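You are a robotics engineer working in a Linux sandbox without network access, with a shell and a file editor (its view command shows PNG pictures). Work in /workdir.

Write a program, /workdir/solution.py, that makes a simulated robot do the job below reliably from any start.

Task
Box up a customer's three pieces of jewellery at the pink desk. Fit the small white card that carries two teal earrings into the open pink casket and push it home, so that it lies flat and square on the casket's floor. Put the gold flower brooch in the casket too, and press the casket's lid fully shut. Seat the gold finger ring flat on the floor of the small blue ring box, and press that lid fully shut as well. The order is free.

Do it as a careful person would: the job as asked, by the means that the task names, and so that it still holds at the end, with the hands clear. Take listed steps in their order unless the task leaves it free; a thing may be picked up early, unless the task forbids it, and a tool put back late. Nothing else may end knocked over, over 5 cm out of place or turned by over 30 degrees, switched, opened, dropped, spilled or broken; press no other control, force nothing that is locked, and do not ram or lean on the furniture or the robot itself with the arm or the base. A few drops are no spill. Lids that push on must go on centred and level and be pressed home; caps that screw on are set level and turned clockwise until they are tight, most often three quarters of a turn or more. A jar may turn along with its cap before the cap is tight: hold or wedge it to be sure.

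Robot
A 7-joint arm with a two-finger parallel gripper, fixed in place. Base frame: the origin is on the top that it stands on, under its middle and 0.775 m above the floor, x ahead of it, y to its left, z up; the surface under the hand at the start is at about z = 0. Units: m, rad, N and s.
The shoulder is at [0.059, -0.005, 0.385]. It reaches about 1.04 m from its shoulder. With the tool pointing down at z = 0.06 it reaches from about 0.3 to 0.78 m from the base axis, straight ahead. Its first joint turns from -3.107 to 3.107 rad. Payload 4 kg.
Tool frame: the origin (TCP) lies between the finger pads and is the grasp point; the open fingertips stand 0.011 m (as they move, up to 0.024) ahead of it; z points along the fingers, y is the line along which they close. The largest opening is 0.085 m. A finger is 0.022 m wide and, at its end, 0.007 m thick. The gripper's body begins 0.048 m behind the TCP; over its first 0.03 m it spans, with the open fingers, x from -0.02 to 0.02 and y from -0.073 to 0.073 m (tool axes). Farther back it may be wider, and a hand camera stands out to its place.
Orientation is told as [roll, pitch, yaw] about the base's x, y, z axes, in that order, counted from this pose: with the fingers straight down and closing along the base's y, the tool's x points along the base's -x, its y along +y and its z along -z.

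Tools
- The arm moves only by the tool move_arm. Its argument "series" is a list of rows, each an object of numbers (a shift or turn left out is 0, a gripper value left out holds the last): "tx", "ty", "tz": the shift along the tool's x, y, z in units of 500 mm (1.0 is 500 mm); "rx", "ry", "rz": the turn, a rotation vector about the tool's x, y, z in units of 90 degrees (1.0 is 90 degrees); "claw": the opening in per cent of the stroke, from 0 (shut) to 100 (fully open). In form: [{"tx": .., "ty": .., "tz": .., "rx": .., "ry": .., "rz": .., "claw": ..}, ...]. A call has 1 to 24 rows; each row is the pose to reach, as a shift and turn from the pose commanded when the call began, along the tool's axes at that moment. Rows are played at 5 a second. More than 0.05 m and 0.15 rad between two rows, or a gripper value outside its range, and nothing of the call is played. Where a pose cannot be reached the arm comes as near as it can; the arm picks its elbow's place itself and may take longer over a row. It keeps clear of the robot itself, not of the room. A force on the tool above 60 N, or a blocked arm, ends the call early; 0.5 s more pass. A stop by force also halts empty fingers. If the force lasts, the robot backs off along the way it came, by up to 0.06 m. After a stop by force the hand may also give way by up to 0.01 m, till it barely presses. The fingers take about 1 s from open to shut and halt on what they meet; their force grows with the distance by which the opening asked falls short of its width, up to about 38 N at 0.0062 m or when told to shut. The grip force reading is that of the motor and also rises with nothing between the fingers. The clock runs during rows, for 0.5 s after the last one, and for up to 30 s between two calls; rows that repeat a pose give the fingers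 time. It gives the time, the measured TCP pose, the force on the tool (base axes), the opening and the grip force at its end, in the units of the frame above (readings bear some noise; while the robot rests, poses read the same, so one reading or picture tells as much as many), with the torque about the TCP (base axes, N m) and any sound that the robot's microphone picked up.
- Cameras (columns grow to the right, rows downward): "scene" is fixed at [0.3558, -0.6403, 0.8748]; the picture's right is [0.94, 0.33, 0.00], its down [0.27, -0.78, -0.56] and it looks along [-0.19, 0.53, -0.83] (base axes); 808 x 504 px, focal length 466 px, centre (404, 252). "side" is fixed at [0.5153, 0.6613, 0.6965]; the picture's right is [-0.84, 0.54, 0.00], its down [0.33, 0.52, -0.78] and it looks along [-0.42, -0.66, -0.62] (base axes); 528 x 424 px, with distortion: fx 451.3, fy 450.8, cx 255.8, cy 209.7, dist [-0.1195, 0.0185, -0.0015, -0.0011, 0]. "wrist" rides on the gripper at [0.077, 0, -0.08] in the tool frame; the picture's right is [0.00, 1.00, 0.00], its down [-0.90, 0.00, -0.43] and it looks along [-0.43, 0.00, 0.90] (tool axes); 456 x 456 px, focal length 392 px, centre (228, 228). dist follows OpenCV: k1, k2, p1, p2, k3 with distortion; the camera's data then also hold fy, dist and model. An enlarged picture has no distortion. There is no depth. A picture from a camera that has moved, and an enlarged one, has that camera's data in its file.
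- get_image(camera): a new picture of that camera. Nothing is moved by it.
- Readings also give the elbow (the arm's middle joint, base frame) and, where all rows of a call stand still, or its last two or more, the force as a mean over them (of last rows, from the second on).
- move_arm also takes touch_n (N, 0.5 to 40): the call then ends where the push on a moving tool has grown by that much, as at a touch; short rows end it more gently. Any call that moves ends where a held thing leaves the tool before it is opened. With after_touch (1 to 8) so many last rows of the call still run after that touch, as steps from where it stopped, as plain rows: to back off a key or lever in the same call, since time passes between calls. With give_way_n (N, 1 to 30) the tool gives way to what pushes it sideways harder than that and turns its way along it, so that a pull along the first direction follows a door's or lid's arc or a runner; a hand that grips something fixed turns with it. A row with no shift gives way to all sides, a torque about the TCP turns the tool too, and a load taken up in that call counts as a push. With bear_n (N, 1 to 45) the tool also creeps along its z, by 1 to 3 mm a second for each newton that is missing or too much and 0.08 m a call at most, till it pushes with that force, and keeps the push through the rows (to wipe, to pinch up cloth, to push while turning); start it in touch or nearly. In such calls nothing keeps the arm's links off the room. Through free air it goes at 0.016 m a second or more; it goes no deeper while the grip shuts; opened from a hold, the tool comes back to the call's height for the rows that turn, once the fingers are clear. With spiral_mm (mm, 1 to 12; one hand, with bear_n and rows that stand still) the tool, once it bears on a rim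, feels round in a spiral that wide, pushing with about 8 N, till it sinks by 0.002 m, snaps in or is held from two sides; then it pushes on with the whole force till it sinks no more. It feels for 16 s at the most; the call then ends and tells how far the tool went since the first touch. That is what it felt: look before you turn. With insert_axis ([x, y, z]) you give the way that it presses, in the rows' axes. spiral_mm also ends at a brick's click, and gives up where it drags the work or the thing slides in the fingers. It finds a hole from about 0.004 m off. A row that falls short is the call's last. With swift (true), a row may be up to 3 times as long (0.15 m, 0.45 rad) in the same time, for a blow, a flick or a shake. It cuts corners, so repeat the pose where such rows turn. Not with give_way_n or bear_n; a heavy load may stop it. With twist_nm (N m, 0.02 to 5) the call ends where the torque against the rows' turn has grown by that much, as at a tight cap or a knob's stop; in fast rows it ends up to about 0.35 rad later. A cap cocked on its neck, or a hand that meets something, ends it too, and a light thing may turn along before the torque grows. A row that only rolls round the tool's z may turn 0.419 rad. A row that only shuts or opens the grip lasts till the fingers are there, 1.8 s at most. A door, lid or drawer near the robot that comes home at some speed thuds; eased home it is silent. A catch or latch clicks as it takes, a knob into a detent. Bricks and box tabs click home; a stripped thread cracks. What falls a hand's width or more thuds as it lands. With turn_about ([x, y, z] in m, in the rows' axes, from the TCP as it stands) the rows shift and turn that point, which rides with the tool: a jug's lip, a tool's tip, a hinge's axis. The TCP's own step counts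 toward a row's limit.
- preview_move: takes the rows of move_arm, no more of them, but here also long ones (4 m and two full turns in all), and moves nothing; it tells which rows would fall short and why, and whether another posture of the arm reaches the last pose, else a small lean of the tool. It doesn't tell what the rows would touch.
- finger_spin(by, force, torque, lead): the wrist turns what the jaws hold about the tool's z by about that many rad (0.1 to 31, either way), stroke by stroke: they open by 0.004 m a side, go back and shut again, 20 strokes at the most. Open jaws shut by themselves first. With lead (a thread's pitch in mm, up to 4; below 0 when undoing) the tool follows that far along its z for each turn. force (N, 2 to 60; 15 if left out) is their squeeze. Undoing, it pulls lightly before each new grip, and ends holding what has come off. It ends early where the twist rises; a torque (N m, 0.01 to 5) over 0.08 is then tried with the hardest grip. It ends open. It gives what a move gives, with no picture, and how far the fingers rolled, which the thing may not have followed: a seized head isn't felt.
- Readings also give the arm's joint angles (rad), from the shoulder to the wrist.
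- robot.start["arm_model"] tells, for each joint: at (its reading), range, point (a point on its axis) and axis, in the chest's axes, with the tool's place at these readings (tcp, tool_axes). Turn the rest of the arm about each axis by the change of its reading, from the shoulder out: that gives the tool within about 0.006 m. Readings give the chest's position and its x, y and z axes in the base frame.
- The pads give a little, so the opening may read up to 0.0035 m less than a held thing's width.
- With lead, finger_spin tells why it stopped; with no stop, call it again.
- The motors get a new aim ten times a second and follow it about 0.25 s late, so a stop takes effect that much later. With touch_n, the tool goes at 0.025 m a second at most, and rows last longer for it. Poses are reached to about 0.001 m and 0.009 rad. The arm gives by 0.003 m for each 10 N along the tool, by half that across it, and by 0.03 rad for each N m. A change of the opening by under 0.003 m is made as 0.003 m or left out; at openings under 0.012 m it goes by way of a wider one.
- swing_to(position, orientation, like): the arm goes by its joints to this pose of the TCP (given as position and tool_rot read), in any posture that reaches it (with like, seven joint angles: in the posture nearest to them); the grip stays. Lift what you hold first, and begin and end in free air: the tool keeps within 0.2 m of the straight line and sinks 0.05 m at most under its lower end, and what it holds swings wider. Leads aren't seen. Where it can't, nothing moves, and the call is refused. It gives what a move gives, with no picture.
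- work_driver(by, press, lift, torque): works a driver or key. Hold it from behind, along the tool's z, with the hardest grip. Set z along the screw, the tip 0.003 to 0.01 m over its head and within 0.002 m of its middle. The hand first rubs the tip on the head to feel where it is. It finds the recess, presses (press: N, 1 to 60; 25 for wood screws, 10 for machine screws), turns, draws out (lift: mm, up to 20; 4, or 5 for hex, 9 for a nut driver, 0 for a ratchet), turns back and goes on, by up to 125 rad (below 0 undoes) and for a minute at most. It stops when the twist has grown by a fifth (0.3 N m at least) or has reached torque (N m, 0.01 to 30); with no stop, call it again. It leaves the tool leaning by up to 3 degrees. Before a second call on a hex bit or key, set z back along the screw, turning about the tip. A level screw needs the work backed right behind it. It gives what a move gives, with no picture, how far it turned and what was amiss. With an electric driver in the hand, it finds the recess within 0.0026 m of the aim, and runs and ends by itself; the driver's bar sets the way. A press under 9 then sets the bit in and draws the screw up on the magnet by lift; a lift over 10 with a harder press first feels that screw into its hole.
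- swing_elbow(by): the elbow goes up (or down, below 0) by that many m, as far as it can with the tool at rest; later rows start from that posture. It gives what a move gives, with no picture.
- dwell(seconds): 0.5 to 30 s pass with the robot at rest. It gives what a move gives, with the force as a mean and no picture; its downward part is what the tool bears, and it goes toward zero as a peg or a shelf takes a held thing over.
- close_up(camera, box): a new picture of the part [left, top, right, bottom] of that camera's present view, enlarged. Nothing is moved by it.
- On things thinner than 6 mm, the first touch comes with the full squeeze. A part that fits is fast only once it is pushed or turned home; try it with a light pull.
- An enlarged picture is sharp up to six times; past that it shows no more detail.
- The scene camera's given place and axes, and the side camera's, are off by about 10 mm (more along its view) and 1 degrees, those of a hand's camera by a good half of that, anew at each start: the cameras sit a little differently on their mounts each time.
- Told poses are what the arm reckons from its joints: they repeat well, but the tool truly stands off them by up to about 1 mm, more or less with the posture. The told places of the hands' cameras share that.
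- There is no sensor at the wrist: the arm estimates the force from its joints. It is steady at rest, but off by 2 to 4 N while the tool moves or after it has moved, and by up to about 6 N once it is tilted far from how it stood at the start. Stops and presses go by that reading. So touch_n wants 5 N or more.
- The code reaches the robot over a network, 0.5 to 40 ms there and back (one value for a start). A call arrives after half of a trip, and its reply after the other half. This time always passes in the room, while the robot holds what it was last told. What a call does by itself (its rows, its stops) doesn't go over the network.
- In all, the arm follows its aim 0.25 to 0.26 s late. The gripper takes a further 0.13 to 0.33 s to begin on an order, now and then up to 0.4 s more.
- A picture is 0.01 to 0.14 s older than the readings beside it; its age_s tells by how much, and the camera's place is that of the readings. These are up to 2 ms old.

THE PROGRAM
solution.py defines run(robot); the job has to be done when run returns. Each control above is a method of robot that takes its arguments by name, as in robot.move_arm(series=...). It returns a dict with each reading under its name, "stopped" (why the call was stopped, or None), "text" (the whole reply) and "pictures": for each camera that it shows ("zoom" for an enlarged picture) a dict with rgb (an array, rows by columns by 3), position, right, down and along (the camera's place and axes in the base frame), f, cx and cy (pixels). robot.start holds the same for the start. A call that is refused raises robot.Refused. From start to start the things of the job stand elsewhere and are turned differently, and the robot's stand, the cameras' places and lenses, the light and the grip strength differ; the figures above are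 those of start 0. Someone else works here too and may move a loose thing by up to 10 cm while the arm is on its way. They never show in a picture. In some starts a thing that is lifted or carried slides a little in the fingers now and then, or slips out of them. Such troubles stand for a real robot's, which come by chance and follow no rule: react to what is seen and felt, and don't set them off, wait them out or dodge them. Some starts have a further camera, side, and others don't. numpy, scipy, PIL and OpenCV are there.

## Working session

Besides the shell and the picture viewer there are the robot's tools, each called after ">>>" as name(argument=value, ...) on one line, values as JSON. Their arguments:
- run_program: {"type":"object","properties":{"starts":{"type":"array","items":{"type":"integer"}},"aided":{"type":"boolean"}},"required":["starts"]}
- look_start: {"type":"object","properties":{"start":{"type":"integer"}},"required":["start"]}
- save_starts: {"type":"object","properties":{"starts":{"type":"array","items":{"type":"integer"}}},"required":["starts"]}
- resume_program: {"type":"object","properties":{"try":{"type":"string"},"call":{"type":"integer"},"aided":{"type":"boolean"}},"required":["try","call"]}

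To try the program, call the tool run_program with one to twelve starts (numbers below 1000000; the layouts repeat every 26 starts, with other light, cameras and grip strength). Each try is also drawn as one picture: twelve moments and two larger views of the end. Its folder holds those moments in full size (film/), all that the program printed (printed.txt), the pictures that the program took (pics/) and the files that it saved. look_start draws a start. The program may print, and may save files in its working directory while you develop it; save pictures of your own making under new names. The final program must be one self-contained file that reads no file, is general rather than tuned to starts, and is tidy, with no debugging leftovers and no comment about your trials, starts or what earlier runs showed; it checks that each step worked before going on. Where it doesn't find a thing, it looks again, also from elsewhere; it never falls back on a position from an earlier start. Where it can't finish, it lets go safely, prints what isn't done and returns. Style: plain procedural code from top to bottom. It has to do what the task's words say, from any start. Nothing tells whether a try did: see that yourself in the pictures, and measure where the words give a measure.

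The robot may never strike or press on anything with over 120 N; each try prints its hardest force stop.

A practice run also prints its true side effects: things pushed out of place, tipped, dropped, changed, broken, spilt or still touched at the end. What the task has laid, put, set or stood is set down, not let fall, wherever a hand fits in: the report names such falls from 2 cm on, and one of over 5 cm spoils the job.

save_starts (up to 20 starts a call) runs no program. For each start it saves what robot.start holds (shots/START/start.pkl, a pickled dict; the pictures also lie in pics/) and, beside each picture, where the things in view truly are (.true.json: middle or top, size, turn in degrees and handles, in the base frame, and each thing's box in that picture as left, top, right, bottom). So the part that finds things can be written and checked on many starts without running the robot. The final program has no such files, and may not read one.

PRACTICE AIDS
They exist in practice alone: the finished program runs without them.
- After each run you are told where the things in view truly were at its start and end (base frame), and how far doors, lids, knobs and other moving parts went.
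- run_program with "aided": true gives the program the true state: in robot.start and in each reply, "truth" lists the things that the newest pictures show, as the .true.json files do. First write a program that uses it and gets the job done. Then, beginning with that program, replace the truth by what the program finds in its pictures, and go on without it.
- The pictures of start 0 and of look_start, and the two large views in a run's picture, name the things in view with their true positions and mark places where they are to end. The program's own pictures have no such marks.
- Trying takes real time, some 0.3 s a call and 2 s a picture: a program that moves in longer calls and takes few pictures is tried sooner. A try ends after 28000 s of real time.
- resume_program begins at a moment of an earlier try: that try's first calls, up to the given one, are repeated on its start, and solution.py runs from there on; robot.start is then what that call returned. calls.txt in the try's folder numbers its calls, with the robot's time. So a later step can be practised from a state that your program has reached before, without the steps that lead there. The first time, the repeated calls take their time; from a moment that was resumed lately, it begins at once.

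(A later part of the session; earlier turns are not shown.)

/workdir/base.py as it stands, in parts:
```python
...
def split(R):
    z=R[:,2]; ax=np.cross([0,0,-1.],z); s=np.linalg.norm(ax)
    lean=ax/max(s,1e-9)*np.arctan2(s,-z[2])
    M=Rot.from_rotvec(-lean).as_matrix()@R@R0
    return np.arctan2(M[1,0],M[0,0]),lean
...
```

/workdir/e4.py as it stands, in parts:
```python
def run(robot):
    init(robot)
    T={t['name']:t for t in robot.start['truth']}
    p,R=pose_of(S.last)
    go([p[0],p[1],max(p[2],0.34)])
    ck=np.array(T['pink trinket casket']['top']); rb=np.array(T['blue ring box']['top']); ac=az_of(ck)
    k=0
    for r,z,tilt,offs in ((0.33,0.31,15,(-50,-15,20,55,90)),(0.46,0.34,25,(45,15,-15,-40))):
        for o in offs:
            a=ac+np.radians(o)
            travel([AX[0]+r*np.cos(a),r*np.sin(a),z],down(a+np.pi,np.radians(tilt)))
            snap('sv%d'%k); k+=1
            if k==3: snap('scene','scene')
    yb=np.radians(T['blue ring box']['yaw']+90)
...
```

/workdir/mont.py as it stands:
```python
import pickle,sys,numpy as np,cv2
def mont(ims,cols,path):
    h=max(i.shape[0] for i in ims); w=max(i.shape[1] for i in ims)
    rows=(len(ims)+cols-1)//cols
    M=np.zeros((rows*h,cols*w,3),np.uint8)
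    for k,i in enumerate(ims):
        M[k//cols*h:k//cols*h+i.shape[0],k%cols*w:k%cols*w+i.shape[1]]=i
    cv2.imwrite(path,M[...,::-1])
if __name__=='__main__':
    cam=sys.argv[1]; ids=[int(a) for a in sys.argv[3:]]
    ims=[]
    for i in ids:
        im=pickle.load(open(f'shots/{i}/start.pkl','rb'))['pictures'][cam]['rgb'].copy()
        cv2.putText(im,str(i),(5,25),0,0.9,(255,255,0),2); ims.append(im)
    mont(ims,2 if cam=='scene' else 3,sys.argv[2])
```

View /workdir/v/a.png

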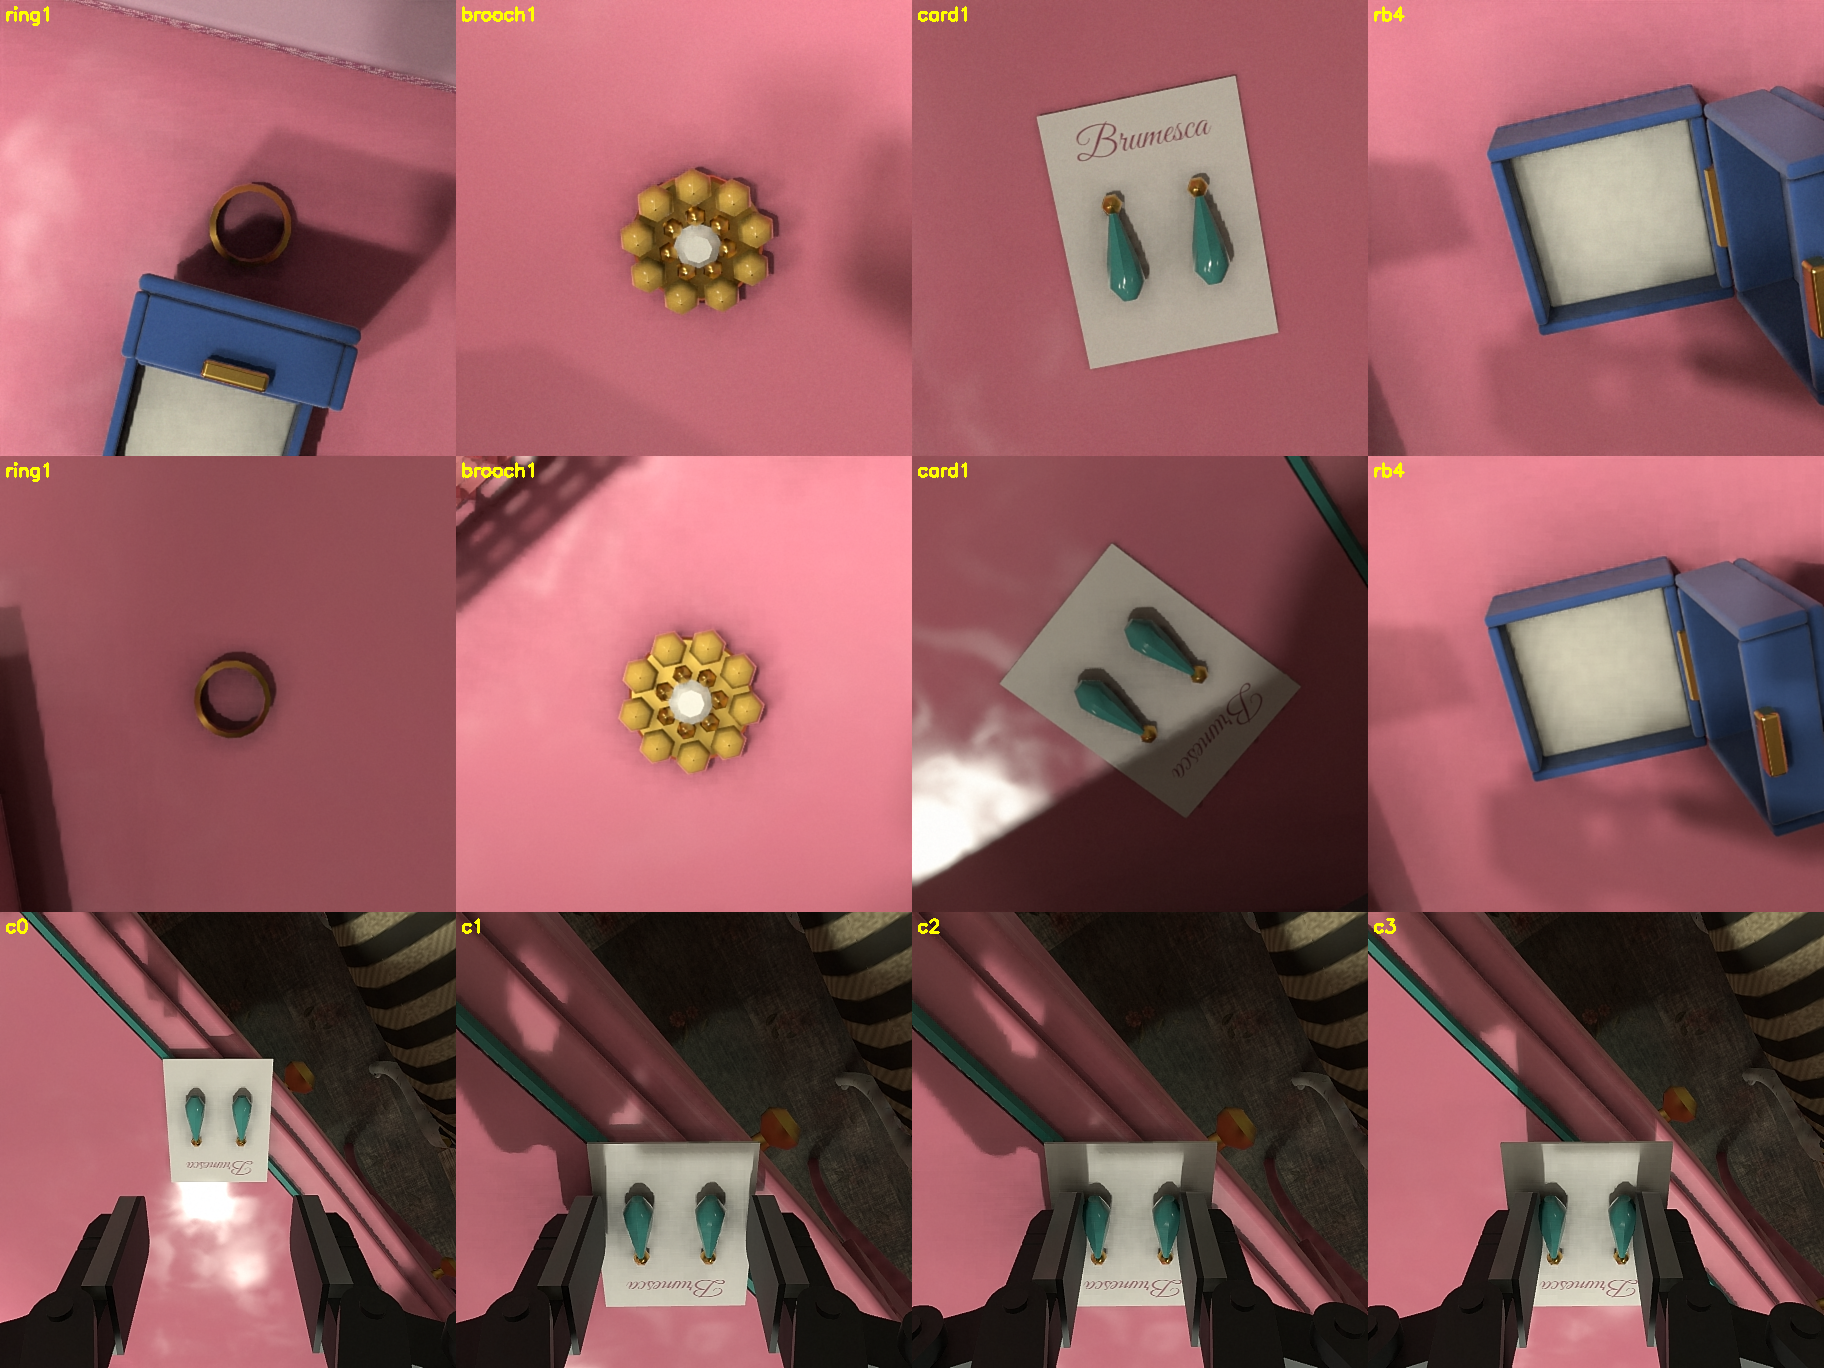

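```bash
mkdir -p /workdir/src; cd /workdir; cat > src/a_head.py <<'E'
"""Box up a ring, a brooch and an earring card, and shut the two boxes.

The wrist camera surveys the desk, is calibrated on the gripper's own fingers, and finds the
pieces, the boxes and the free space. Every grasp and every placing is then planned clear of the
surroundings, aimed with a fresh close look, made by touch and checked afterwards.

Lengths are in metres and angles in radians. A pose on the desk is (x, y, direction).
"""
from types import SimpleNamespace as Record

import cv2
import numpy as np
from scipy import ndimage
from scipy.optimize import least_squares
from scipy.spatial.transform import Rotation

# The robot and its stand.
ARM_AXIS = np.array([0.06, 0.0])
WRIST_BACK = 0.3095
WRIST_RADIUS = (0.249, 0.70)
MAX_TWIST = 2.8
STROKE = 0.085
PAD_HALF, PAD_THICK = 0.011, 0.0063
POLE = np.array([-0.066, 0.186])
STAND = [((0.010, 0.0555, 0.0875), (0.107, 0.175, 0.0175)),
         ((0.0, 0.0, 0.035), (0.10, 0.10, 0.035)),
         ((*ARM_AXIS, 0.3), (0.046, 0.046, 0.2)),
         ((*POLE, 0.5), (0.028, 0.028, 0.4))]
LENS = np.array([0.077, 0.0, -0.0798])
LENS_AXES = np.array([[0.0, 1.0, 0.0], [-0.9029, 0.0, -0.4298], [-0.4298, 0.0, 0.9029]]).T
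FINGERS_DOWN = np.diag([-1.0, 1.0, -1.0])

# The boxes: x points from the middle to the hinge; half is the outer half size.
WALL = 0.003
LID_OPEN = np.radians(100)
BOXES = {
    'ring box': Record(half=np.array([0.024, 0.024]), floor=0.012, rim=0.020, lid=0.018),
    'casket': Record(half=np.array([0.040, 0.0575]), floor=0.024, rim=0.040, lid=0.0215),
}

# The pieces: x runs along the card towards its lettering; grip is the width between the pads,
# hold the place on x at which the pads take it.
PIECES = {
    'ring': Record(box='ring box', half=np.array([0.012, 0.012]), height=0.006,
                   grip=(0.018, 0.026), opening=0.036, hold=0.0, round=True),
    'brooch': Record(box='casket', half=np.array([0.020, 0.020]), height=0.010,
                     grip=(0.034, 0.043), opening=0.056, hold=0.0, round=True),
    'card': Record(box='casket', half=np.array([0.0325, 0.025]), height=0.009,
                   grip=(0.026, 0.034), opening=0.044, hold=-0.007, round=False),
}

# The map of what stands on the desk.
CELL, MAP_HALF, MAP_TOP = 0.004, 0.8, 0.24
MAP_SIZE = round(2 * MAP_HALF / CELL)
MAP_RADII = CELL * np.arange(6)


class Trouble(Exception):
    """A step did not go as it should have."""


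# ---------------------------------------------------------------------------------- geometry

def wrap(angle):
    return (angle + np.pi) % (2 * np.pi) - np.pi


def ramp(value, low, high):
    return np.clip((value - low) / (high - low), 0, 1)


def turn(axis, angle):
    """Rotation matrices about one axis, for one angle or an array of them."""
    angle = np.asarray(angle, float)
    vectors = angle.reshape(-1, 1) * np.eye(3)['xyz'.index(axis)]
    return Rotation.from_rotvec(vectors).as_matrix().reshape(angle.shape + (3, 3))


def placed(points, pose):
    """Points of a thing in the base frame, for one pose or an array of poses."""
    pose = np.asarray(pose)
    return points @ turn('z', -pose[..., 2]) + (pose * [1, 1, 0])[..., None, :]


def lattice(*axes):
    return np.stack(np.meshgrid(*axes, indexing='ij'), -1).reshape(-1, len(axes))


def circle(radius, z, count=16, first=0.0, last=2 * np.pi):
    angles = np.linspace(first, last, count, endpoint=False)
    return np.c_[radius * np.cos(angles), radius * np.sin(angles), np.full(count, z)]


def side(half, z, index, count=8):
    """Points along one side of a level rectangle: 0 is the +x side, then anticlockwise."""
    along = np.linspace(-0.8, 0.8, count)
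    x, y = [(1, along), (along, 1), (-1, along), (along, -1)][index]
    return np.stack(np.broadcast_arrays(x * half[0], y * half[1], z), -1)


def fingertip(opening):
    """How far the fingertips stand ahead of the TCP at this opening."""
    return np.sqrt(0.0575 ** 2 - (0.037 - (0.0853 - opening) / 2) ** 2) - 0.033


def lid_frame(box, angle):
    """The hinge and the lid's axes in the frame of its box; the shut lid lies along -x."""
    return np.array([box.half[0], 0, box.rim + 0.001]), turn('y', angle)


def box_solids(name, pose, lid_angle):
    """The walls and the lid of a box, each as (centre, axes, half size)."""
    box = BOXES[name]
    (x, y), z = box.half, box.rim / 2
    hinge, lid_axes = lid_frame(box, lid_angle)
    parts = [((sign * (x - WALL / 2), 0, z), np.eye(3), (WALL / 2, y, z)) for sign in (-1, 1)]
    parts += [((0, sign * (y - WALL / 2), z), np.eye(3), (x, WALL / 2, z)) for sign in (-1, 1)]
    parts.append((hinge + lid_axes @ [-x, 0, box.lid / 2], lid_axes, (x + 0.001, y, box.lid / 2)))
    return [(placed(np.array([centre]), pose)[0], turn('z', pose[2]) @ axes, np.array(half))
            for centre, axes, half in parts]


def solids(job, without=None):
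    """The stand and the boxes that have been found."""
    found = [(np.array(centre), np.eye(3), np.array(half)) for centre, half in STAND]
    for name in BOXES:
        if name in job.poses and name != without:
            found += box_solids(name, job.poses[name], job.lids[name])
    return found


def hidden(points, eye, blocks):
    """Whether one of the blocks stands between the eye and each point."""
    covered = False
    for centre, axes, half in blocks:
        start = (eye - centre) @ axes
        way = (points - eye) @ axes + 1e-12
        near, far = (-half - start) / way, (half - start) / way
        enter, leave = np.minimum(near, far).max(-1), np.maximum(near, far).min(-1)
        covered = covered | ((enter < leave) & (leave > 0) & (enter < 0.99))
    return covered


E
cat > src/b_see.py <<'E'
# ------------------------------------------------------------------------------------ seeing

def make_view(picture):
    """A picture with its camera's data and with how much each pixel is of each colour."""
    rgb = np.asarray(picture['rgb'], np.float32)
    logs = np.log(cv2.GaussianBlur(rgb, (0, 0), 0.7) + 6)
    red, blue = logs[..., 0] - logs[..., 1], logs[..., 2] - logs[..., 1]
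    colours = {
        'gold': ramp(-blue, 0.05, 0.45) * ramp(red, -0.1, 0.05),
        'teal': ramp(-red, 0.1, 0.5) * ramp(blue, 0.35, 0.15),
        'blue': ramp(blue, 0.1, 0.3) * ramp(red, 0.1, -0.1),
        'pale': ramp(abs(red), 0.35, 0.2) * ramp(abs(blue + 0.05), 0.45, 0.25),
        'pink': ramp(red, 0.2, 0.4) * ramp(blue, -0.15, 0.0),
        'light': logs[..., 1],
    }
    return Record(rgb=rgb, colours=colours, shades=np.dstack([logs[..., 1], red, blue]),
                  eye=np.array(picture['position']), focal=picture['f'],
                  axes=np.array([picture['right'], picture['down'], picture['along']]).T,
                  centre=np.array([picture['cx'], picture['cy']]) - 0.5)


def project(view, points):
    local = (points - view.eye) @ view.axes
    return local[..., :2] / np.maximum(local[..., 2:], 1e-3) * view.focal + view.centre


def in_picture(view, points, border=2):
    pixels = project(view, points)
    return ((pixels > border) & (pixels < np.array(view.rgb.shape[1::-1]) - 1 - border)).all(-1)


def sample(image, pixels):
    pixels = pixels.astype(np.float32)
    return cv2.remap(image, pixels[..., 0], pixels[..., 1], cv2.INTER_LINEAR)


def from_above(view, image, corner, cell, size, z):
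    """The image laid on the level z, as a square array indexed by x and y from the corner."""
    plane = np.array([[0, cell, corner[0]], [cell, 0, corner[1]], [0, 0, z]])
    plane[:, 2] -= view.eye
    camera = np.array([[view.focal, 0, view.centre[0]], [0, view.focal, view.centre[1]], [0, 0, 1]])
    warp = camera @ view.axes.T @ plane
    laid = cv2.warpPerspective(image, warp, (size, size), flags=cv2.INTER_LINEAR | cv2.WARP_INVERSE_MAP)
    steps = np.arange(size, dtype=np.float32)
    return laid * (warp[2, 0] * steps + warp[2, 1] * steps[:, None] + warp[2, 2] > 0)


def calibrate(views, opening):
    """The wrist camera's shift and turn on its mount, from the fingers' outline on the desk."""
    redness = np.max([view.rgb[..., 0] - view.rgb[..., 1] for view in views], 0)
    desk = cv2.GaussianBlur(redness, (0, 0), 0.7) > 0.55 * np.median(redness)
    distance = ndimage.distance_transform_edt(desk) - ndimage.distance_transform_edt(~desk)
    distance = cv2.GaussianBlur(distance - 0.5 * np.sign(distance), (0, 0), 1.0)
    inner, tip = opening / 2, fingertip(opening)
    outline = np.vstack([
        lattice([PAD_HALF], inner + np.linspace(0.001, 0.005, 6), [tip - 0.0039]),
        lattice(np.linspace(-0.004, 0.004, 6), [inner], [tip]),
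        lattice([-PAD_HALF], [inner], tip - np.linspace(0.007, 0.022, 8)),
        lattice([PAD_HALF], [inner + PAD_THICK], tip - np.linspace(0.0045, 0.0065, 2))])
    outline = np.vstack([outline, outline * [1, -1, 1]])

    def misfit(fix):
        lens = Record(eye=LENS + fix[:3], axes=Rotation.from_rotvec(fix[3:]).as_matrix() @ LENS_AXES,
                      focal=views[0].focal, centre=views[0].centre)
        off = ndimage.map_coordinates(distance, project(lens, outline).T[::-1], order=1, mode='nearest')
        return np.r_[off / 1.5, fix[:3] @ LENS_AXES / [0.004, 0.004, 0.008], fix[3:] / 0.006]

    fix = np.zeros(6)
    for scale in (10, 3, 1):
        fix = least_squares(misfit, fix, loss='soft_l1', f_scale=scale, x_scale=0.001).x
    return fix


def correct(view, fix):
    """Move a wrist view's camera to where the calibration puts it."""
    tool = view.axes @ LENS_AXES.T
    view.eye = view.eye + tool @ fix[:3]
    view.axes = tool @ Rotation.from_rotvec(fix[3:]).as_matrix() @ LENS_AXES
    return view


def marks(name):
    """What a thing looks like: tests of (colour, points that have it, points that lack it, full)."""
    if name == 'ring':
        arcs = [(k * np.pi / 3, (k + 1) * np.pi / 3) for k in range(6)]
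        return [('gold', circle(0.0095, 0.004, 4, *arc), circle(radius, 0.004, 4, *arc), 0.8)
                for arc in arcs for radius in (0.004, 0.015)]
    if name == 'brooch':
        arcs = [(k * np.pi / 3, (k + 1) * np.pi / 3) for k in range(6)]
        return [('gold', circle(0.0165, 0.005, 6, *arc), circle(0.023, 0.005, 6, *arc), 1.0) for arc in arcs] \
            + [('gold', circle(0.012, 0.007), circle(0.002, 0.007, 4), 0.3)]
    if name == 'card':
        drops = [lattice(np.linspace(-0.013, 0.001, 5), [y], [0.005]) for y in (-0.0107, 0.0107)]
        return [('teal', drop, drop + [0, y, 0], 1.0) for drop in drops for y in (-0.009, 0.009)] \
            + [('gold', lattice([0.0105], [-0.0107, 0.0107], [0.003]), lattice([-0.02], [-0.0107, 0.0107], [0.003]), 0.7)] \
            + [('pale', side(PIECES['card'].half - 0.004, 0.001, k), None, 1.0) for k in range(4)]
    box = BOXES[name]
    hinge, lid_axes = lid_frame(box, LID_OPEN)
    clasp = hinge + lattice([-2 * box.half[0] - 0.002], [-0.004, 0, 0.004], [0.003]) @ lid_axes.T
    rim = [side(box.half - WALL / 2, box.rim, k) for k in (1, 2, 3)]
    inside = [side(box.half - 3 * WALL, box.rim, k) for k in (1, 2, 3)]
    if name == 'ring box':
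        return [('blue', edge, side(box.half + 0.012, box.rim, k), 0.8) for edge, k in zip(rim, (1, 2, 3))] \
            + [('pale', lattice([-0.01, -0.004], [-0.008, 0, 0.008], [box.floor]), None, 1.0),
               ('blue', clasp + [0.008, 0, -0.002], None, 0.8)]
    return [('light', edge, inner, 0.6) for edge, inner in zip(rim, inside)] \
        + [('pink', np.vstack(rim + inside), None, 1.0), ('gold', clasp, clasp + [0, 0.025, 0], 0.4)]


def scan(view, name, centre, reach, base=0.0, cell=0.002):
    """The pose within reach of the centre that best fits a thing's marks, and how well (0 to 1)."""
    tests = marks(name)
    border = int(0.075 / cell)
    count = 2 * int(reach / cell) + 1
    corner = np.asarray(centre[:2]) - cell * (count // 2 + border)
    blur = max(0.3, 0.4 * cell * view.focal / (view.eye[2] - base))
    layers = {}

    def mean(colour, points, direction):
        key = colour, points[0, 2]
        if key not in layers:
            image = cv2.GaussianBlur(view.colours[colour], (0, 0), blur)
            layers[key] = from_above(view, image, corner, cell, count + 2 * border, base + key[1])
        shifts = np.round(placed(points, (0, 0, direction))[:, :2] / cell).astype(int) + border
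        return sum(layers[key][i:i + count, j:j + count] for i, j in shifts) / len(shifts)

    best = None, 0.0
    is_round = name in PIECES and PIECES[name].round
    for direction in [0.0] if is_round else np.radians(np.arange(0, 360, 5)):
        total = 0
        for colour, on, off, full in tests:
            value = mean(colour, on, direction) - (0 if off is None else mean(colour, off, direction))
            total = total + 1 / np.clip(value / full, 0.03, 1)
        index = np.unravel_index(total.argmin(), total.shape)
        if len(tests) / total[index] > best[1]:
            best = np.r_[corner + cell * (border + np.array(index)), direction], len(tests) / total[index]
    return best


def outline(name):
    """Points on a thing's level edges and the outward direction at each."""
    if name == 'card':
        rectangles = [(PIECES[name].half, 0.001)]
    else:
        box = BOXES[name]
        rectangles = [(box.half, box.rim), (box.half - WALL, box.rim), (box.half - WALL, box.floor)]
    points = [side(half, z, k, 14) for half, z in rectangles for k in range(4)]
    normals = [np.tile(circle(1, 0, 4)[k], (14, 1)) for _ in rectangles for k in range(4)]
    return np.vstack(points), np.vstack(normals)


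def fit_edges(view, name, pose, blocks, base=0.0, spread=(0.002, 0.002, 0.04)):
    """Settle a pose on the edges that can be seen; also gives how crisp they are (0 to 1)."""
    points, normals = outline(name)
    points = points + [0, 0, base]
    seen = np.ones(len(points), bool)
    for shift in (-0.0005, 0.0005):
        where = placed(points + [0, 0, 0.0008] + shift * normals, pose)
        seen &= in_picture(view, where, 12) & ~hidden(where, view.eye, blocks)
    if seen.sum() < 14:
        return pose, 0.0
    points, normals = points[seen], normals[seen]
    pixel = (view.eye[2] - base) / view.focal
    random = np.random.default_rng(0)
    cover = np.diag(np.square(spread))
    for gap in np.geomspace(0.0014, max(0.0004, pixel), 10):
        shades = cv2.GaussianBlur(view.shades, (0, 0), 0.6 * gap / pixel)
        trials = random.multivariate_normal(pose, cover, 500)
        inner, outer = [sample(shades, project(view, placed(points + shift * normals, trials)))
                        for shift in (-gap, gap)]
        crisp = np.tanh(np.linalg.norm(inner - outer, axis=-1) / 0.4).mean(1)
        best = trials[np.argsort(-crisp)[:30]]
        pose, cover = best.mean(0), 0.75 * np.cov(best.T) + 0.25 * cover
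    return pose, crisp.max()


E
cat > t1.py <<'E'
import pickle,glob,time,sys
exec(open('src/a_head.py').read()+open('src/b_see.py').read())
np.set_printoptions(precision=4,suppress=True,linewidth=200)
def load(f):
    d=pickle.load(open(f,'rb')); v=make_view(d['pic']); v.w=d['state']['gripper_width']; v.name=f.split('/')[-1][:-4]; return v
TR={5:{'card':(.226,-.248,np.radians(-135)),'brooch':(.238,.109,0),'ring':(.446,-.231,0),'casket':(.2828,-.099,np.pi/4),'ring box':(.4031,-.1909,-np.pi/4)},
    1:{'card':(-.051,-.179,np.radians(20)),'brooch':(.285,-.185,0),'ring':(.023,-.313,0),'casket':(.13,-.27,0),'ring box':(.15,-.42,-np.pi/2)}}
if __name__=='__main__':
  for s in (5,1):
    d='runs/006_start%d/'%s; V=[load(d+'sv%d.pkl'%k) for k in range(9)]
    fix=calibrate(V,V[0].w); print(s,fix)
    for v in V: correct(v,fix)
    for n in TR[s]:
        t=time.time(); o=[]
        for v in V:
            a=v.axes[:,2]; c=v.eye-a*v.eye[2]/a[2]
            p,q=scan(v,n,c,0.26); e=np.linalg.norm(p[:2]-TR[s][n][:2]); o.append('%.2f%s'%(q,'*' if e<0.01 else ' '))
        print(n,*o,'%.1fs'%(time.time()-t))
    for n,fs in (('ring',['ring1']),('brooch',['brooch1']),('card',['card1']),('casket',['ck0','ck1','ck2']),('ring box',['rb%d'%k for k in range(7)])):
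        for f in fs:
            v=correct(load(d+f+'.pkl'),fix); p,q=scan(v,n,TR[s][n],0.02,cell=0.0005 if n in('ring','brooch') else 0.001); c=0
            if n not in('ring','brooch'): p2,c=fit_edges(v,n,p,box_solids(n,p,LID_OPEN) if n in BOXES else [])
            else: p2=p
            f3=lambda p:np.r_[(p-TR[s][n])[:2]*1000,np.degrees(wrap(p[2]-TR[s][n][2]))].round(1)
            print(' ',f,'%.2f'%q,f3(p),f3(p2),'%.2f'%c)
E
python3 t1.py
```

```text
5 [-0.0052 -0.004   0.0141  0.0037 -0.0007 -0.0023]
card 0.84* 0.79* 0.16  0.12  0.09  0.28  0.17  0.81* 0.84* 1.2s
brooch 0.12  0.18  0.92* 0.91* 0.92* 0.14  0.13  0.10  0.13  0.0s
ring 0.10  0.11  0.54  0.60  0.18  0.71  0.62  0.10* 0.51* 0.0s
casket 0.65  0.67  0.98* 0.62  0.39  0.84  0.55  0.39  0.63  1.3s
ring box 0.04  0.78* 0.70* 0.16  0.04  0.33  0.83* 0.73* 0.12  0.9s
  ring1 1.00 [-1.5  0.   0. ] [-1.5  0.   0. ] 0.00
  brooch1 0.95 [-2.5  0.5  0. ] [-2.5  0.5  0. ] 0.00<string>:302: DeprecationWarning: Bitwise inversion '~' on bool is deprecated and will be removed in Python 3.16. This returns the bitwise inversion of the underlying int object and is usually not what you expect from negating a bool. Use the 'not' operator for boolean negation or ~int(x) if you really want the bitwise inversion of the underlying int.
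Traceback (most recent call last):
  File "/workdir/t1.py", line 22, in <module>
    if n not in('ring','brooch'): p2,c=fit_edges(v,n,p,box_solids(n,p,LID_OPEN) if n in BOXES else [])
                                       ~~~~~~~~~^^^^^^^^^^^^^^^^^^^^^^^^^^^^^^^^^^^^^^^^^^^^^^^^^^^^^^
  File "<string>", line 302, in fit_edges
numpy._core._exceptions._UFuncOutputCastingError: Cannot cast ufunc 'bitwise_and' output from dtype('int64') to dtype('bool') with casting rule 'same_kind'
```

```bash
cd /workdir; sed -i 's/    covered = False/    covered = np.zeros(np.broadcast(points, eye).shape[:-1], bool)/' src/a_head.py
cat > src/c_map.py <<'E'
# -------------------------------------------------------------------------------- free space

def bare_desk(job, view):
    """The pixels that show smooth pink desk and nothing of the boxes."""
    light, red, blue = cv2.GaussianBlur(view.shades, (0, 0), 0.8).transpose(2, 0, 1)
    pink = (red > 0.2) & (red < 1.0) & (abs(blue - 0.25 * red - job.cast) < 0.06 + 0.06 * red)
    fine = abs(view.shades[..., 0] - cv2.GaussianBlur(light, (0, 0), 2))
    bare = (pink & (cv2.blur(fine, (5, 5)) < 0.035)).astype(np.uint8)
    for name in BOXES:
        if name in job.poses:
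            for centre, axes, half in box_solids(name, job.poses[name], job.lids[name]):
                corners = centre + (lattice(*[[-1, 1]] * 3) * half) @ axes.T
                if in_picture(view, corners, -1000).all():
                    cv2.fillConvexPoly(bare, cv2.convexHull(project(view, corners).astype(np.int32)), 0)
    return cv2.morphologyEx(bare, cv2.MORPH_OPEN, np.ones((5, 5), np.uint8)).astype(np.float32)


def carve(job, view):
    """Lower the map wherever this view looks through to the bare desk."""
    bare = bare_desk(job, view)
    for z in np.arange(0, min(MAP_TOP, view.eye[2] - 0.05), 0.006):
        through = from_above(view, bare, (-MAP_HALF, -MAP_HALF), CELL, MAP_SIZE, z) > 0.9
        job.carved[through & (job.carved > z)] = z


def update_heights(job):
    """The clutter's height over each cell, and the greatest height within each of MAP_RADII."""
    heights = job.carved.copy()
    desk = np.zeros(heights.shape, np.uint8)
    cv2.fillConvexPoly(desk, cv2.convexHull(cv2.findNonZero((heights == 0).astype(np.uint8))), 1)
    job.desk = desk > 0
    heights[~job.desk] = 0
    cells = lattice(*[CELL * np.arange(MAP_SIZE) - MAP_HALF] * 2)
    known = [((0.01, 0.0555, 0), (0.115, 0.185))]
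    for name, pose in job.poses.items():
        if name in BOXES:
            behind = 0.4 * BOXES[name].half[0] + BOXES[name].lid
            middle = placed(np.array([[behind / 2, 0, 0]]), pose)[0]
            known.append(((*middle[:2], pose[2]), BOXES[name].half + [behind / 2 + 0.008, 0.008]))
        else:
            known.append((pose, PIECES[name].half + 0.008))
    for pose, half in known:
        local = (cells - pose[:2]) @ turn('z', pose[2])[:2, :2]
        heights[(abs(local) < half).all(1).reshape(heights.shape)] = 0
    heights = cv2.morphologyEx(heights, cv2.MORPH_OPEN, np.ones((3, 3), np.uint8))
    job.heights = [cv2.dilate(heights, cv2.getStructuringElement(cv2.MORPH_ELLIPSE, (2 * k + 1, 2 * k + 1)))
                   for k in range(len(MAP_RADII))]


E
cat > t2.py <<'E'
from t1 import *
exec(open('src/c_map.py').read())
from mont import mont
def show_map(job):
    h=job.heights[0]; im=cv2.applyColorMap((np.sqrt(h/MAP_TOP)*255).astype(np.uint8),cv2.COLORMAP_TURBO)[...,::-1].copy(); im[h==0]=(90,90,90); im[(h==0)&(job.carved==0)]=255; im[~job.desk]=0
    for n,p in job.poses.items(): cv2.circle(im,tuple(((p[1::-1]+MAP_HALF)/CELL).round().astype(int).tolist()),2,(255,0,255),-1)
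    i,j=np.nonzero(job.desk); ci,cj=int((i.min()+i.max())/2),int((j.min()+j.max())/2); im=np.pad(im,((150,150),(150,150),(0,0)))[ci:ci+300,cj:cj+300]
    return cv2.resize(im[::-1,::-1],None,fx=2,fy=2,interpolation=cv2.INTER_NEAREST)
if __name__=='__main__':
  ims=[]; ms=[]
  for s in (5,1):
    d='runs/006_start%d/'%s; V=[load(d+'sv%d.pkl'%k) for k in range(9)]
    fix=calibrate(V,V[0].w)
    job=Record(poses={n:np.array(p) for n,p in TR[s].items()},lids={n:LID_OPEN for n in BOXES},carved=np.full((MAP_SIZE,MAP_SIZE),MAP_TOP,np.float32))
    job.poses['card'][2]+=np.pi/2
    job.cast=np.median(np.concatenate([(v.shades[...,2]-0.25*v.shades[...,1])[v.colours['pink']>0.5] for v in V])); print(job.cast)
    t=time.time()
    for v in V: correct(v,fix); carve(job,v)
    update_heights(job); print(time.time()-t); ims.append(show_map(job))
    for k in (1,2,3,6):
        im=V[k].rgb.copy(); b=bare_desk(job,V[k])>0; im[b]=im[b]*[0.3,1,0.3]+[0,40,0]; ms.append(cv2.resize(im.clip(0,255).astype(np.uint8),(300,300)))
  cv2.imwrite('v/a.png',np.vstack([np.hstack(ims),np.hstack(ms[:4]),np.hstack(ms[4:])])[...,::-1])
E
python3 t1.py | grep -v 's$'; python3 t2.py
```

```text
5 [-0.0052 -0.004   0.0141  0.0037 -0.0007 -0.0023]
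  ring1 1.00 [-1.5  0.   0. ] [-1.5  0.   0. ] 0.00
  brooch1 0.95 [-2.5  0.5  0. ] [-2.5  0.5  0. ] 0.00
  card1 0.98 [-2.  1. 90.] [-1.5  0.3 89.9] 0.93
  ck0 0.41 [-10.   5. -60.] [ -6.5   1.  -60.2] 0.24
  ck1 0.13 [  -1.   -3. -180.] [  0.1   0.1 179.6] 0.74
  ck2 0.99 [-1. -1.  0.] [-0.9  0.6 -0.5] 0.74
  rb0 0.78 [  8. -10. 175.] [  2.5  -4.4 178.8] 0.61
  rb1 0.66 [-3.  0. 10.] [-1.6 -0.9 -0.3] 0.77
  rb2 1.00 [-1.  0. -5.] [-1.4 -0.  -0.3] 0.83
  rb3 1.00 [-1. -1.  0.] [-0.7 -0.2 -0.3] 0.82
  rb4 0.50 [  0.  -7. 115.] [ -2.2  -3.1 101.4] 0.40
  rb5 0.71 [   6.   -6. -180.] [   1.    -6.1 -179.9] 0.68
  rb6 0.50 [   3.   -4. -180.] [ -2.5  -2.7 179.8] 0.75
1 [ 0.0035 -0.0007 -0.0073 -0.0028  0.0003  0.0073]
  ring1 1.00 [-1.   1.5  0. ] [-1.   1.5  0. ] 0.00
  brooch1 0.90 [-1.  1.  0.] [-1.  1.  0.] 0.00
  card1 0.98 [ 1. -0. 90.] [ 0.4  1.6 89.7] 0.84
  ck0 0.14 [-17. -18.  45.] [-12.2 -11.5  46.4] 0.26
  ck1 0.42 [ 0.  2. 55.] [ 0.2  0.9 37.1] 0.31
  ck2 0.99 [1. 0. 0.] [ 0.2  1.4 -0. ] 0.72
  rb0 0.78 [ 1. -1. 10.] [ 0.8 -1.8  0.8] 0.73
  rb1 1.00 [-1. -1.  0.] [-0.8 -0.8  0.1] 0.77
  rb2 1.00 [-1.  1.  0.] [-0.3  1.1  0. ] 0.84
  rb3 1.00 [-1. -0.  0.] [-0.1  1.2  0.1] 0.82
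  rb4 1.00 [ 0. -1.  0.] [-0.4 -0.9  0. ] 0.72
  rb5 0.73 [  0.  -8. 175.] [ -3.   -1.1 179. ] 0.73
  rb6 0.44 [ -3. -13. 160.] [  0.2  -6.3 169.4] 0.43
-0.049514532
0.31359028816223145
-0.057907462
0.3250102996826172
```

View /workdir/v/a.png

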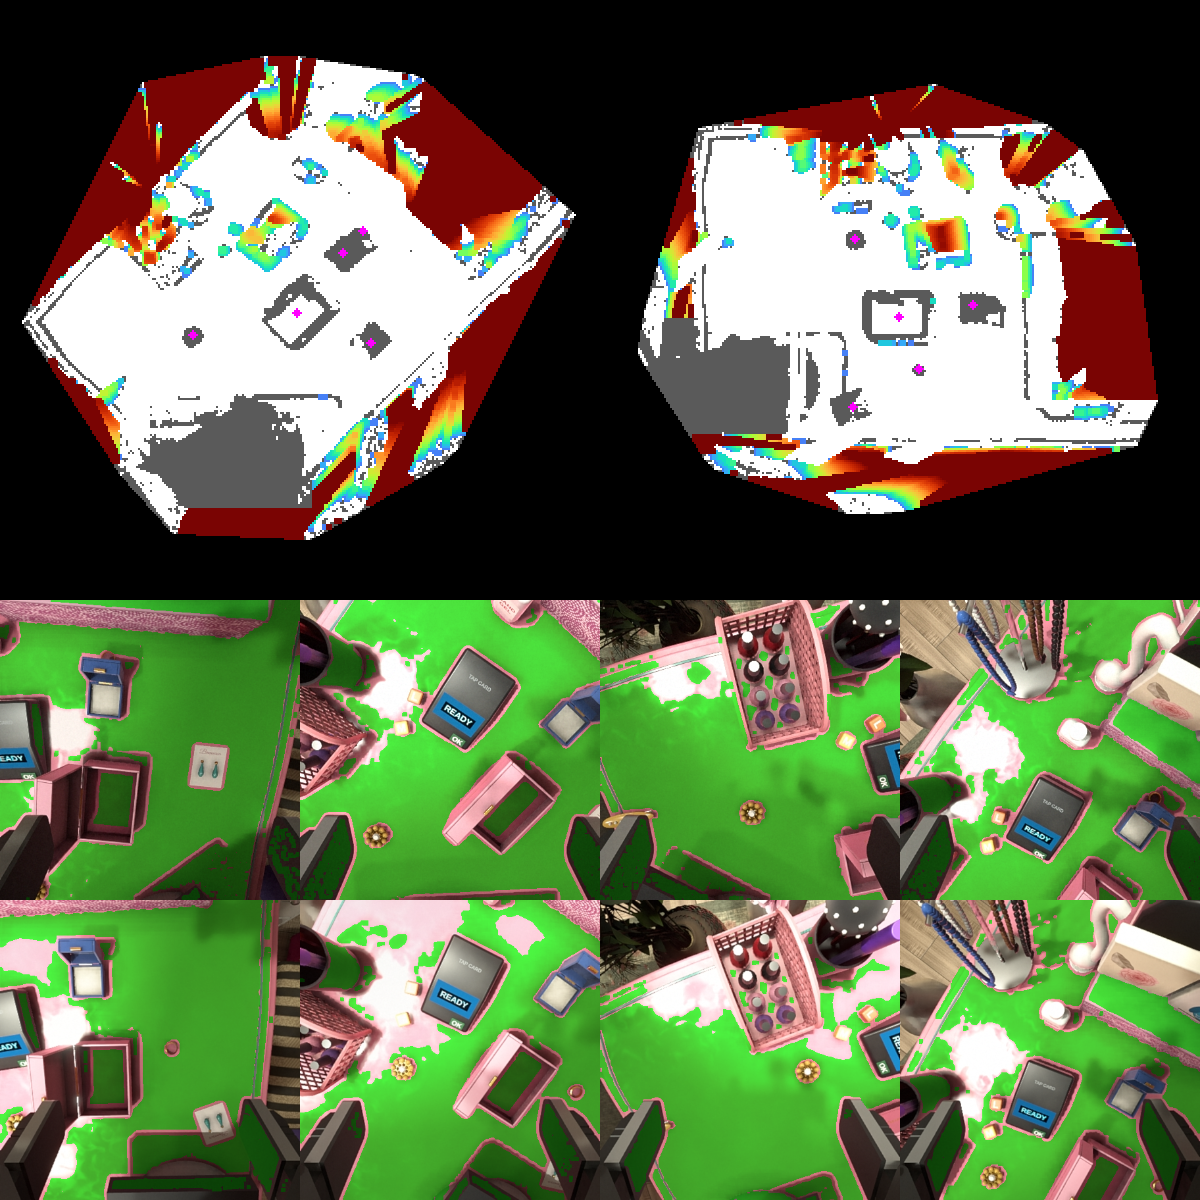

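```bash
cd /workdir; cat > t3.py <<'E'
from t1 import *
pts={'lace':[(1,200,5),(1,380,10),(6,400,200),(7,100,200),(7,300,220),(8,100,220)],'cup':[(2,70,110),(3,380,100),(6,30,320)],'fing':[(1,60,380),(2,60,380),(3,420,380)],'desk':[(1,380,150),(1,250,400),(1,330,420),(2,200,380),(3,100,200),(3,250,440),(4,200,200),(6,180,300),(6,180,150),(7,300,300),(8,150,300),(8,180,150),(0,280,380),(1,130,130),(2,200,50)]}
for s in (5,1):
    V=[load('runs/006_start%d/sv%d.pkl'%(s,k)) for k in range(9)]
    for n,L in pts.items():
        print(s,n,' '.join('%d,%d,%d(%.2f %.2f)'%(*V[k].rgb[y-2:y+3,x-2:x+3].mean((0,1)),*V[k].shades[y-2:y+3,x-2:x+3,1:].mean((0,1))) for k,x,y in L))
E
python3 t3.py
```

```text
5 lace 185,144,150(0.24 0.04) 131,95,99(0.31 0.04) 189,145,152(0.26 0.04) 235,184,192(0.24 0.04) 150,110,114(0.30 0.04) 147,108,111(0.29 0.03)
5 cup 84,45,49(0.56 0.07) 53,43,47(0.22 0.12) 44,29,29(0.35 0.00)
5 fing 31,18,17(0.41 -0.04) 52,34,33(0.37 -0.02) 40,27,25(0.31 -0.06)
5 desk 172,93,102(0.59 0.09) 177,98,109(0.56 0.10) 68,32,33(0.67 0.04) 228,128,141(0.56 0.09) 235,133,147(0.55 0.10) 164,87,97(0.60 0.10) 190,107,116(0.55 0.08) 250,160,172(0.43 0.07) 210,136,146(0.40 0.06) 191,106,116(0.56 0.09) 192,109,119(0.54 0.08) 174,97,106(0.56 0.08) 82,39,40(0.68 0.03) 216,131,143(0.48 0.09) 254,191,209(0.28 0.08)
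1 lace 184,112,128(0.47 0.13) 140,70,73(0.65 0.04) 162,119,123(0.29 0.03) 254,220,226(0.14 0.03) 198,108,119(0.59 0.09) 161,85,95(0.60 0.10)
1 cup 93,50,53(0.56 0.05) 64,46,47(0.36 0.04) 68,39,40(0.48 0.03)
1 fing 34,19,18(0.44 -0.04) 45,31,28(0.32 -0.06) 56,49,44(0.13 -0.09)
1 desk 214,119,130(0.57 0.08) 64,36,35(0.52 -0.01) 36,24,23(0.32 -0.03) 225,127,140(0.55 0.09) 253,161,173(0.44 0.07) 142,82,87(0.50 0.05) 221,128,139(0.51 0.08) 83,92,98(-0.12 0.05) 254,179,190(0.34 0.05) 212,117,128(0.57 0.09) 200,111,121(0.56 0.08) 157,88,93(0.56 0.05) 39,28,26(0.26 -0.06) 254,252,238(0.01 -0.06) 250,212,221(0.16 0.04)
```

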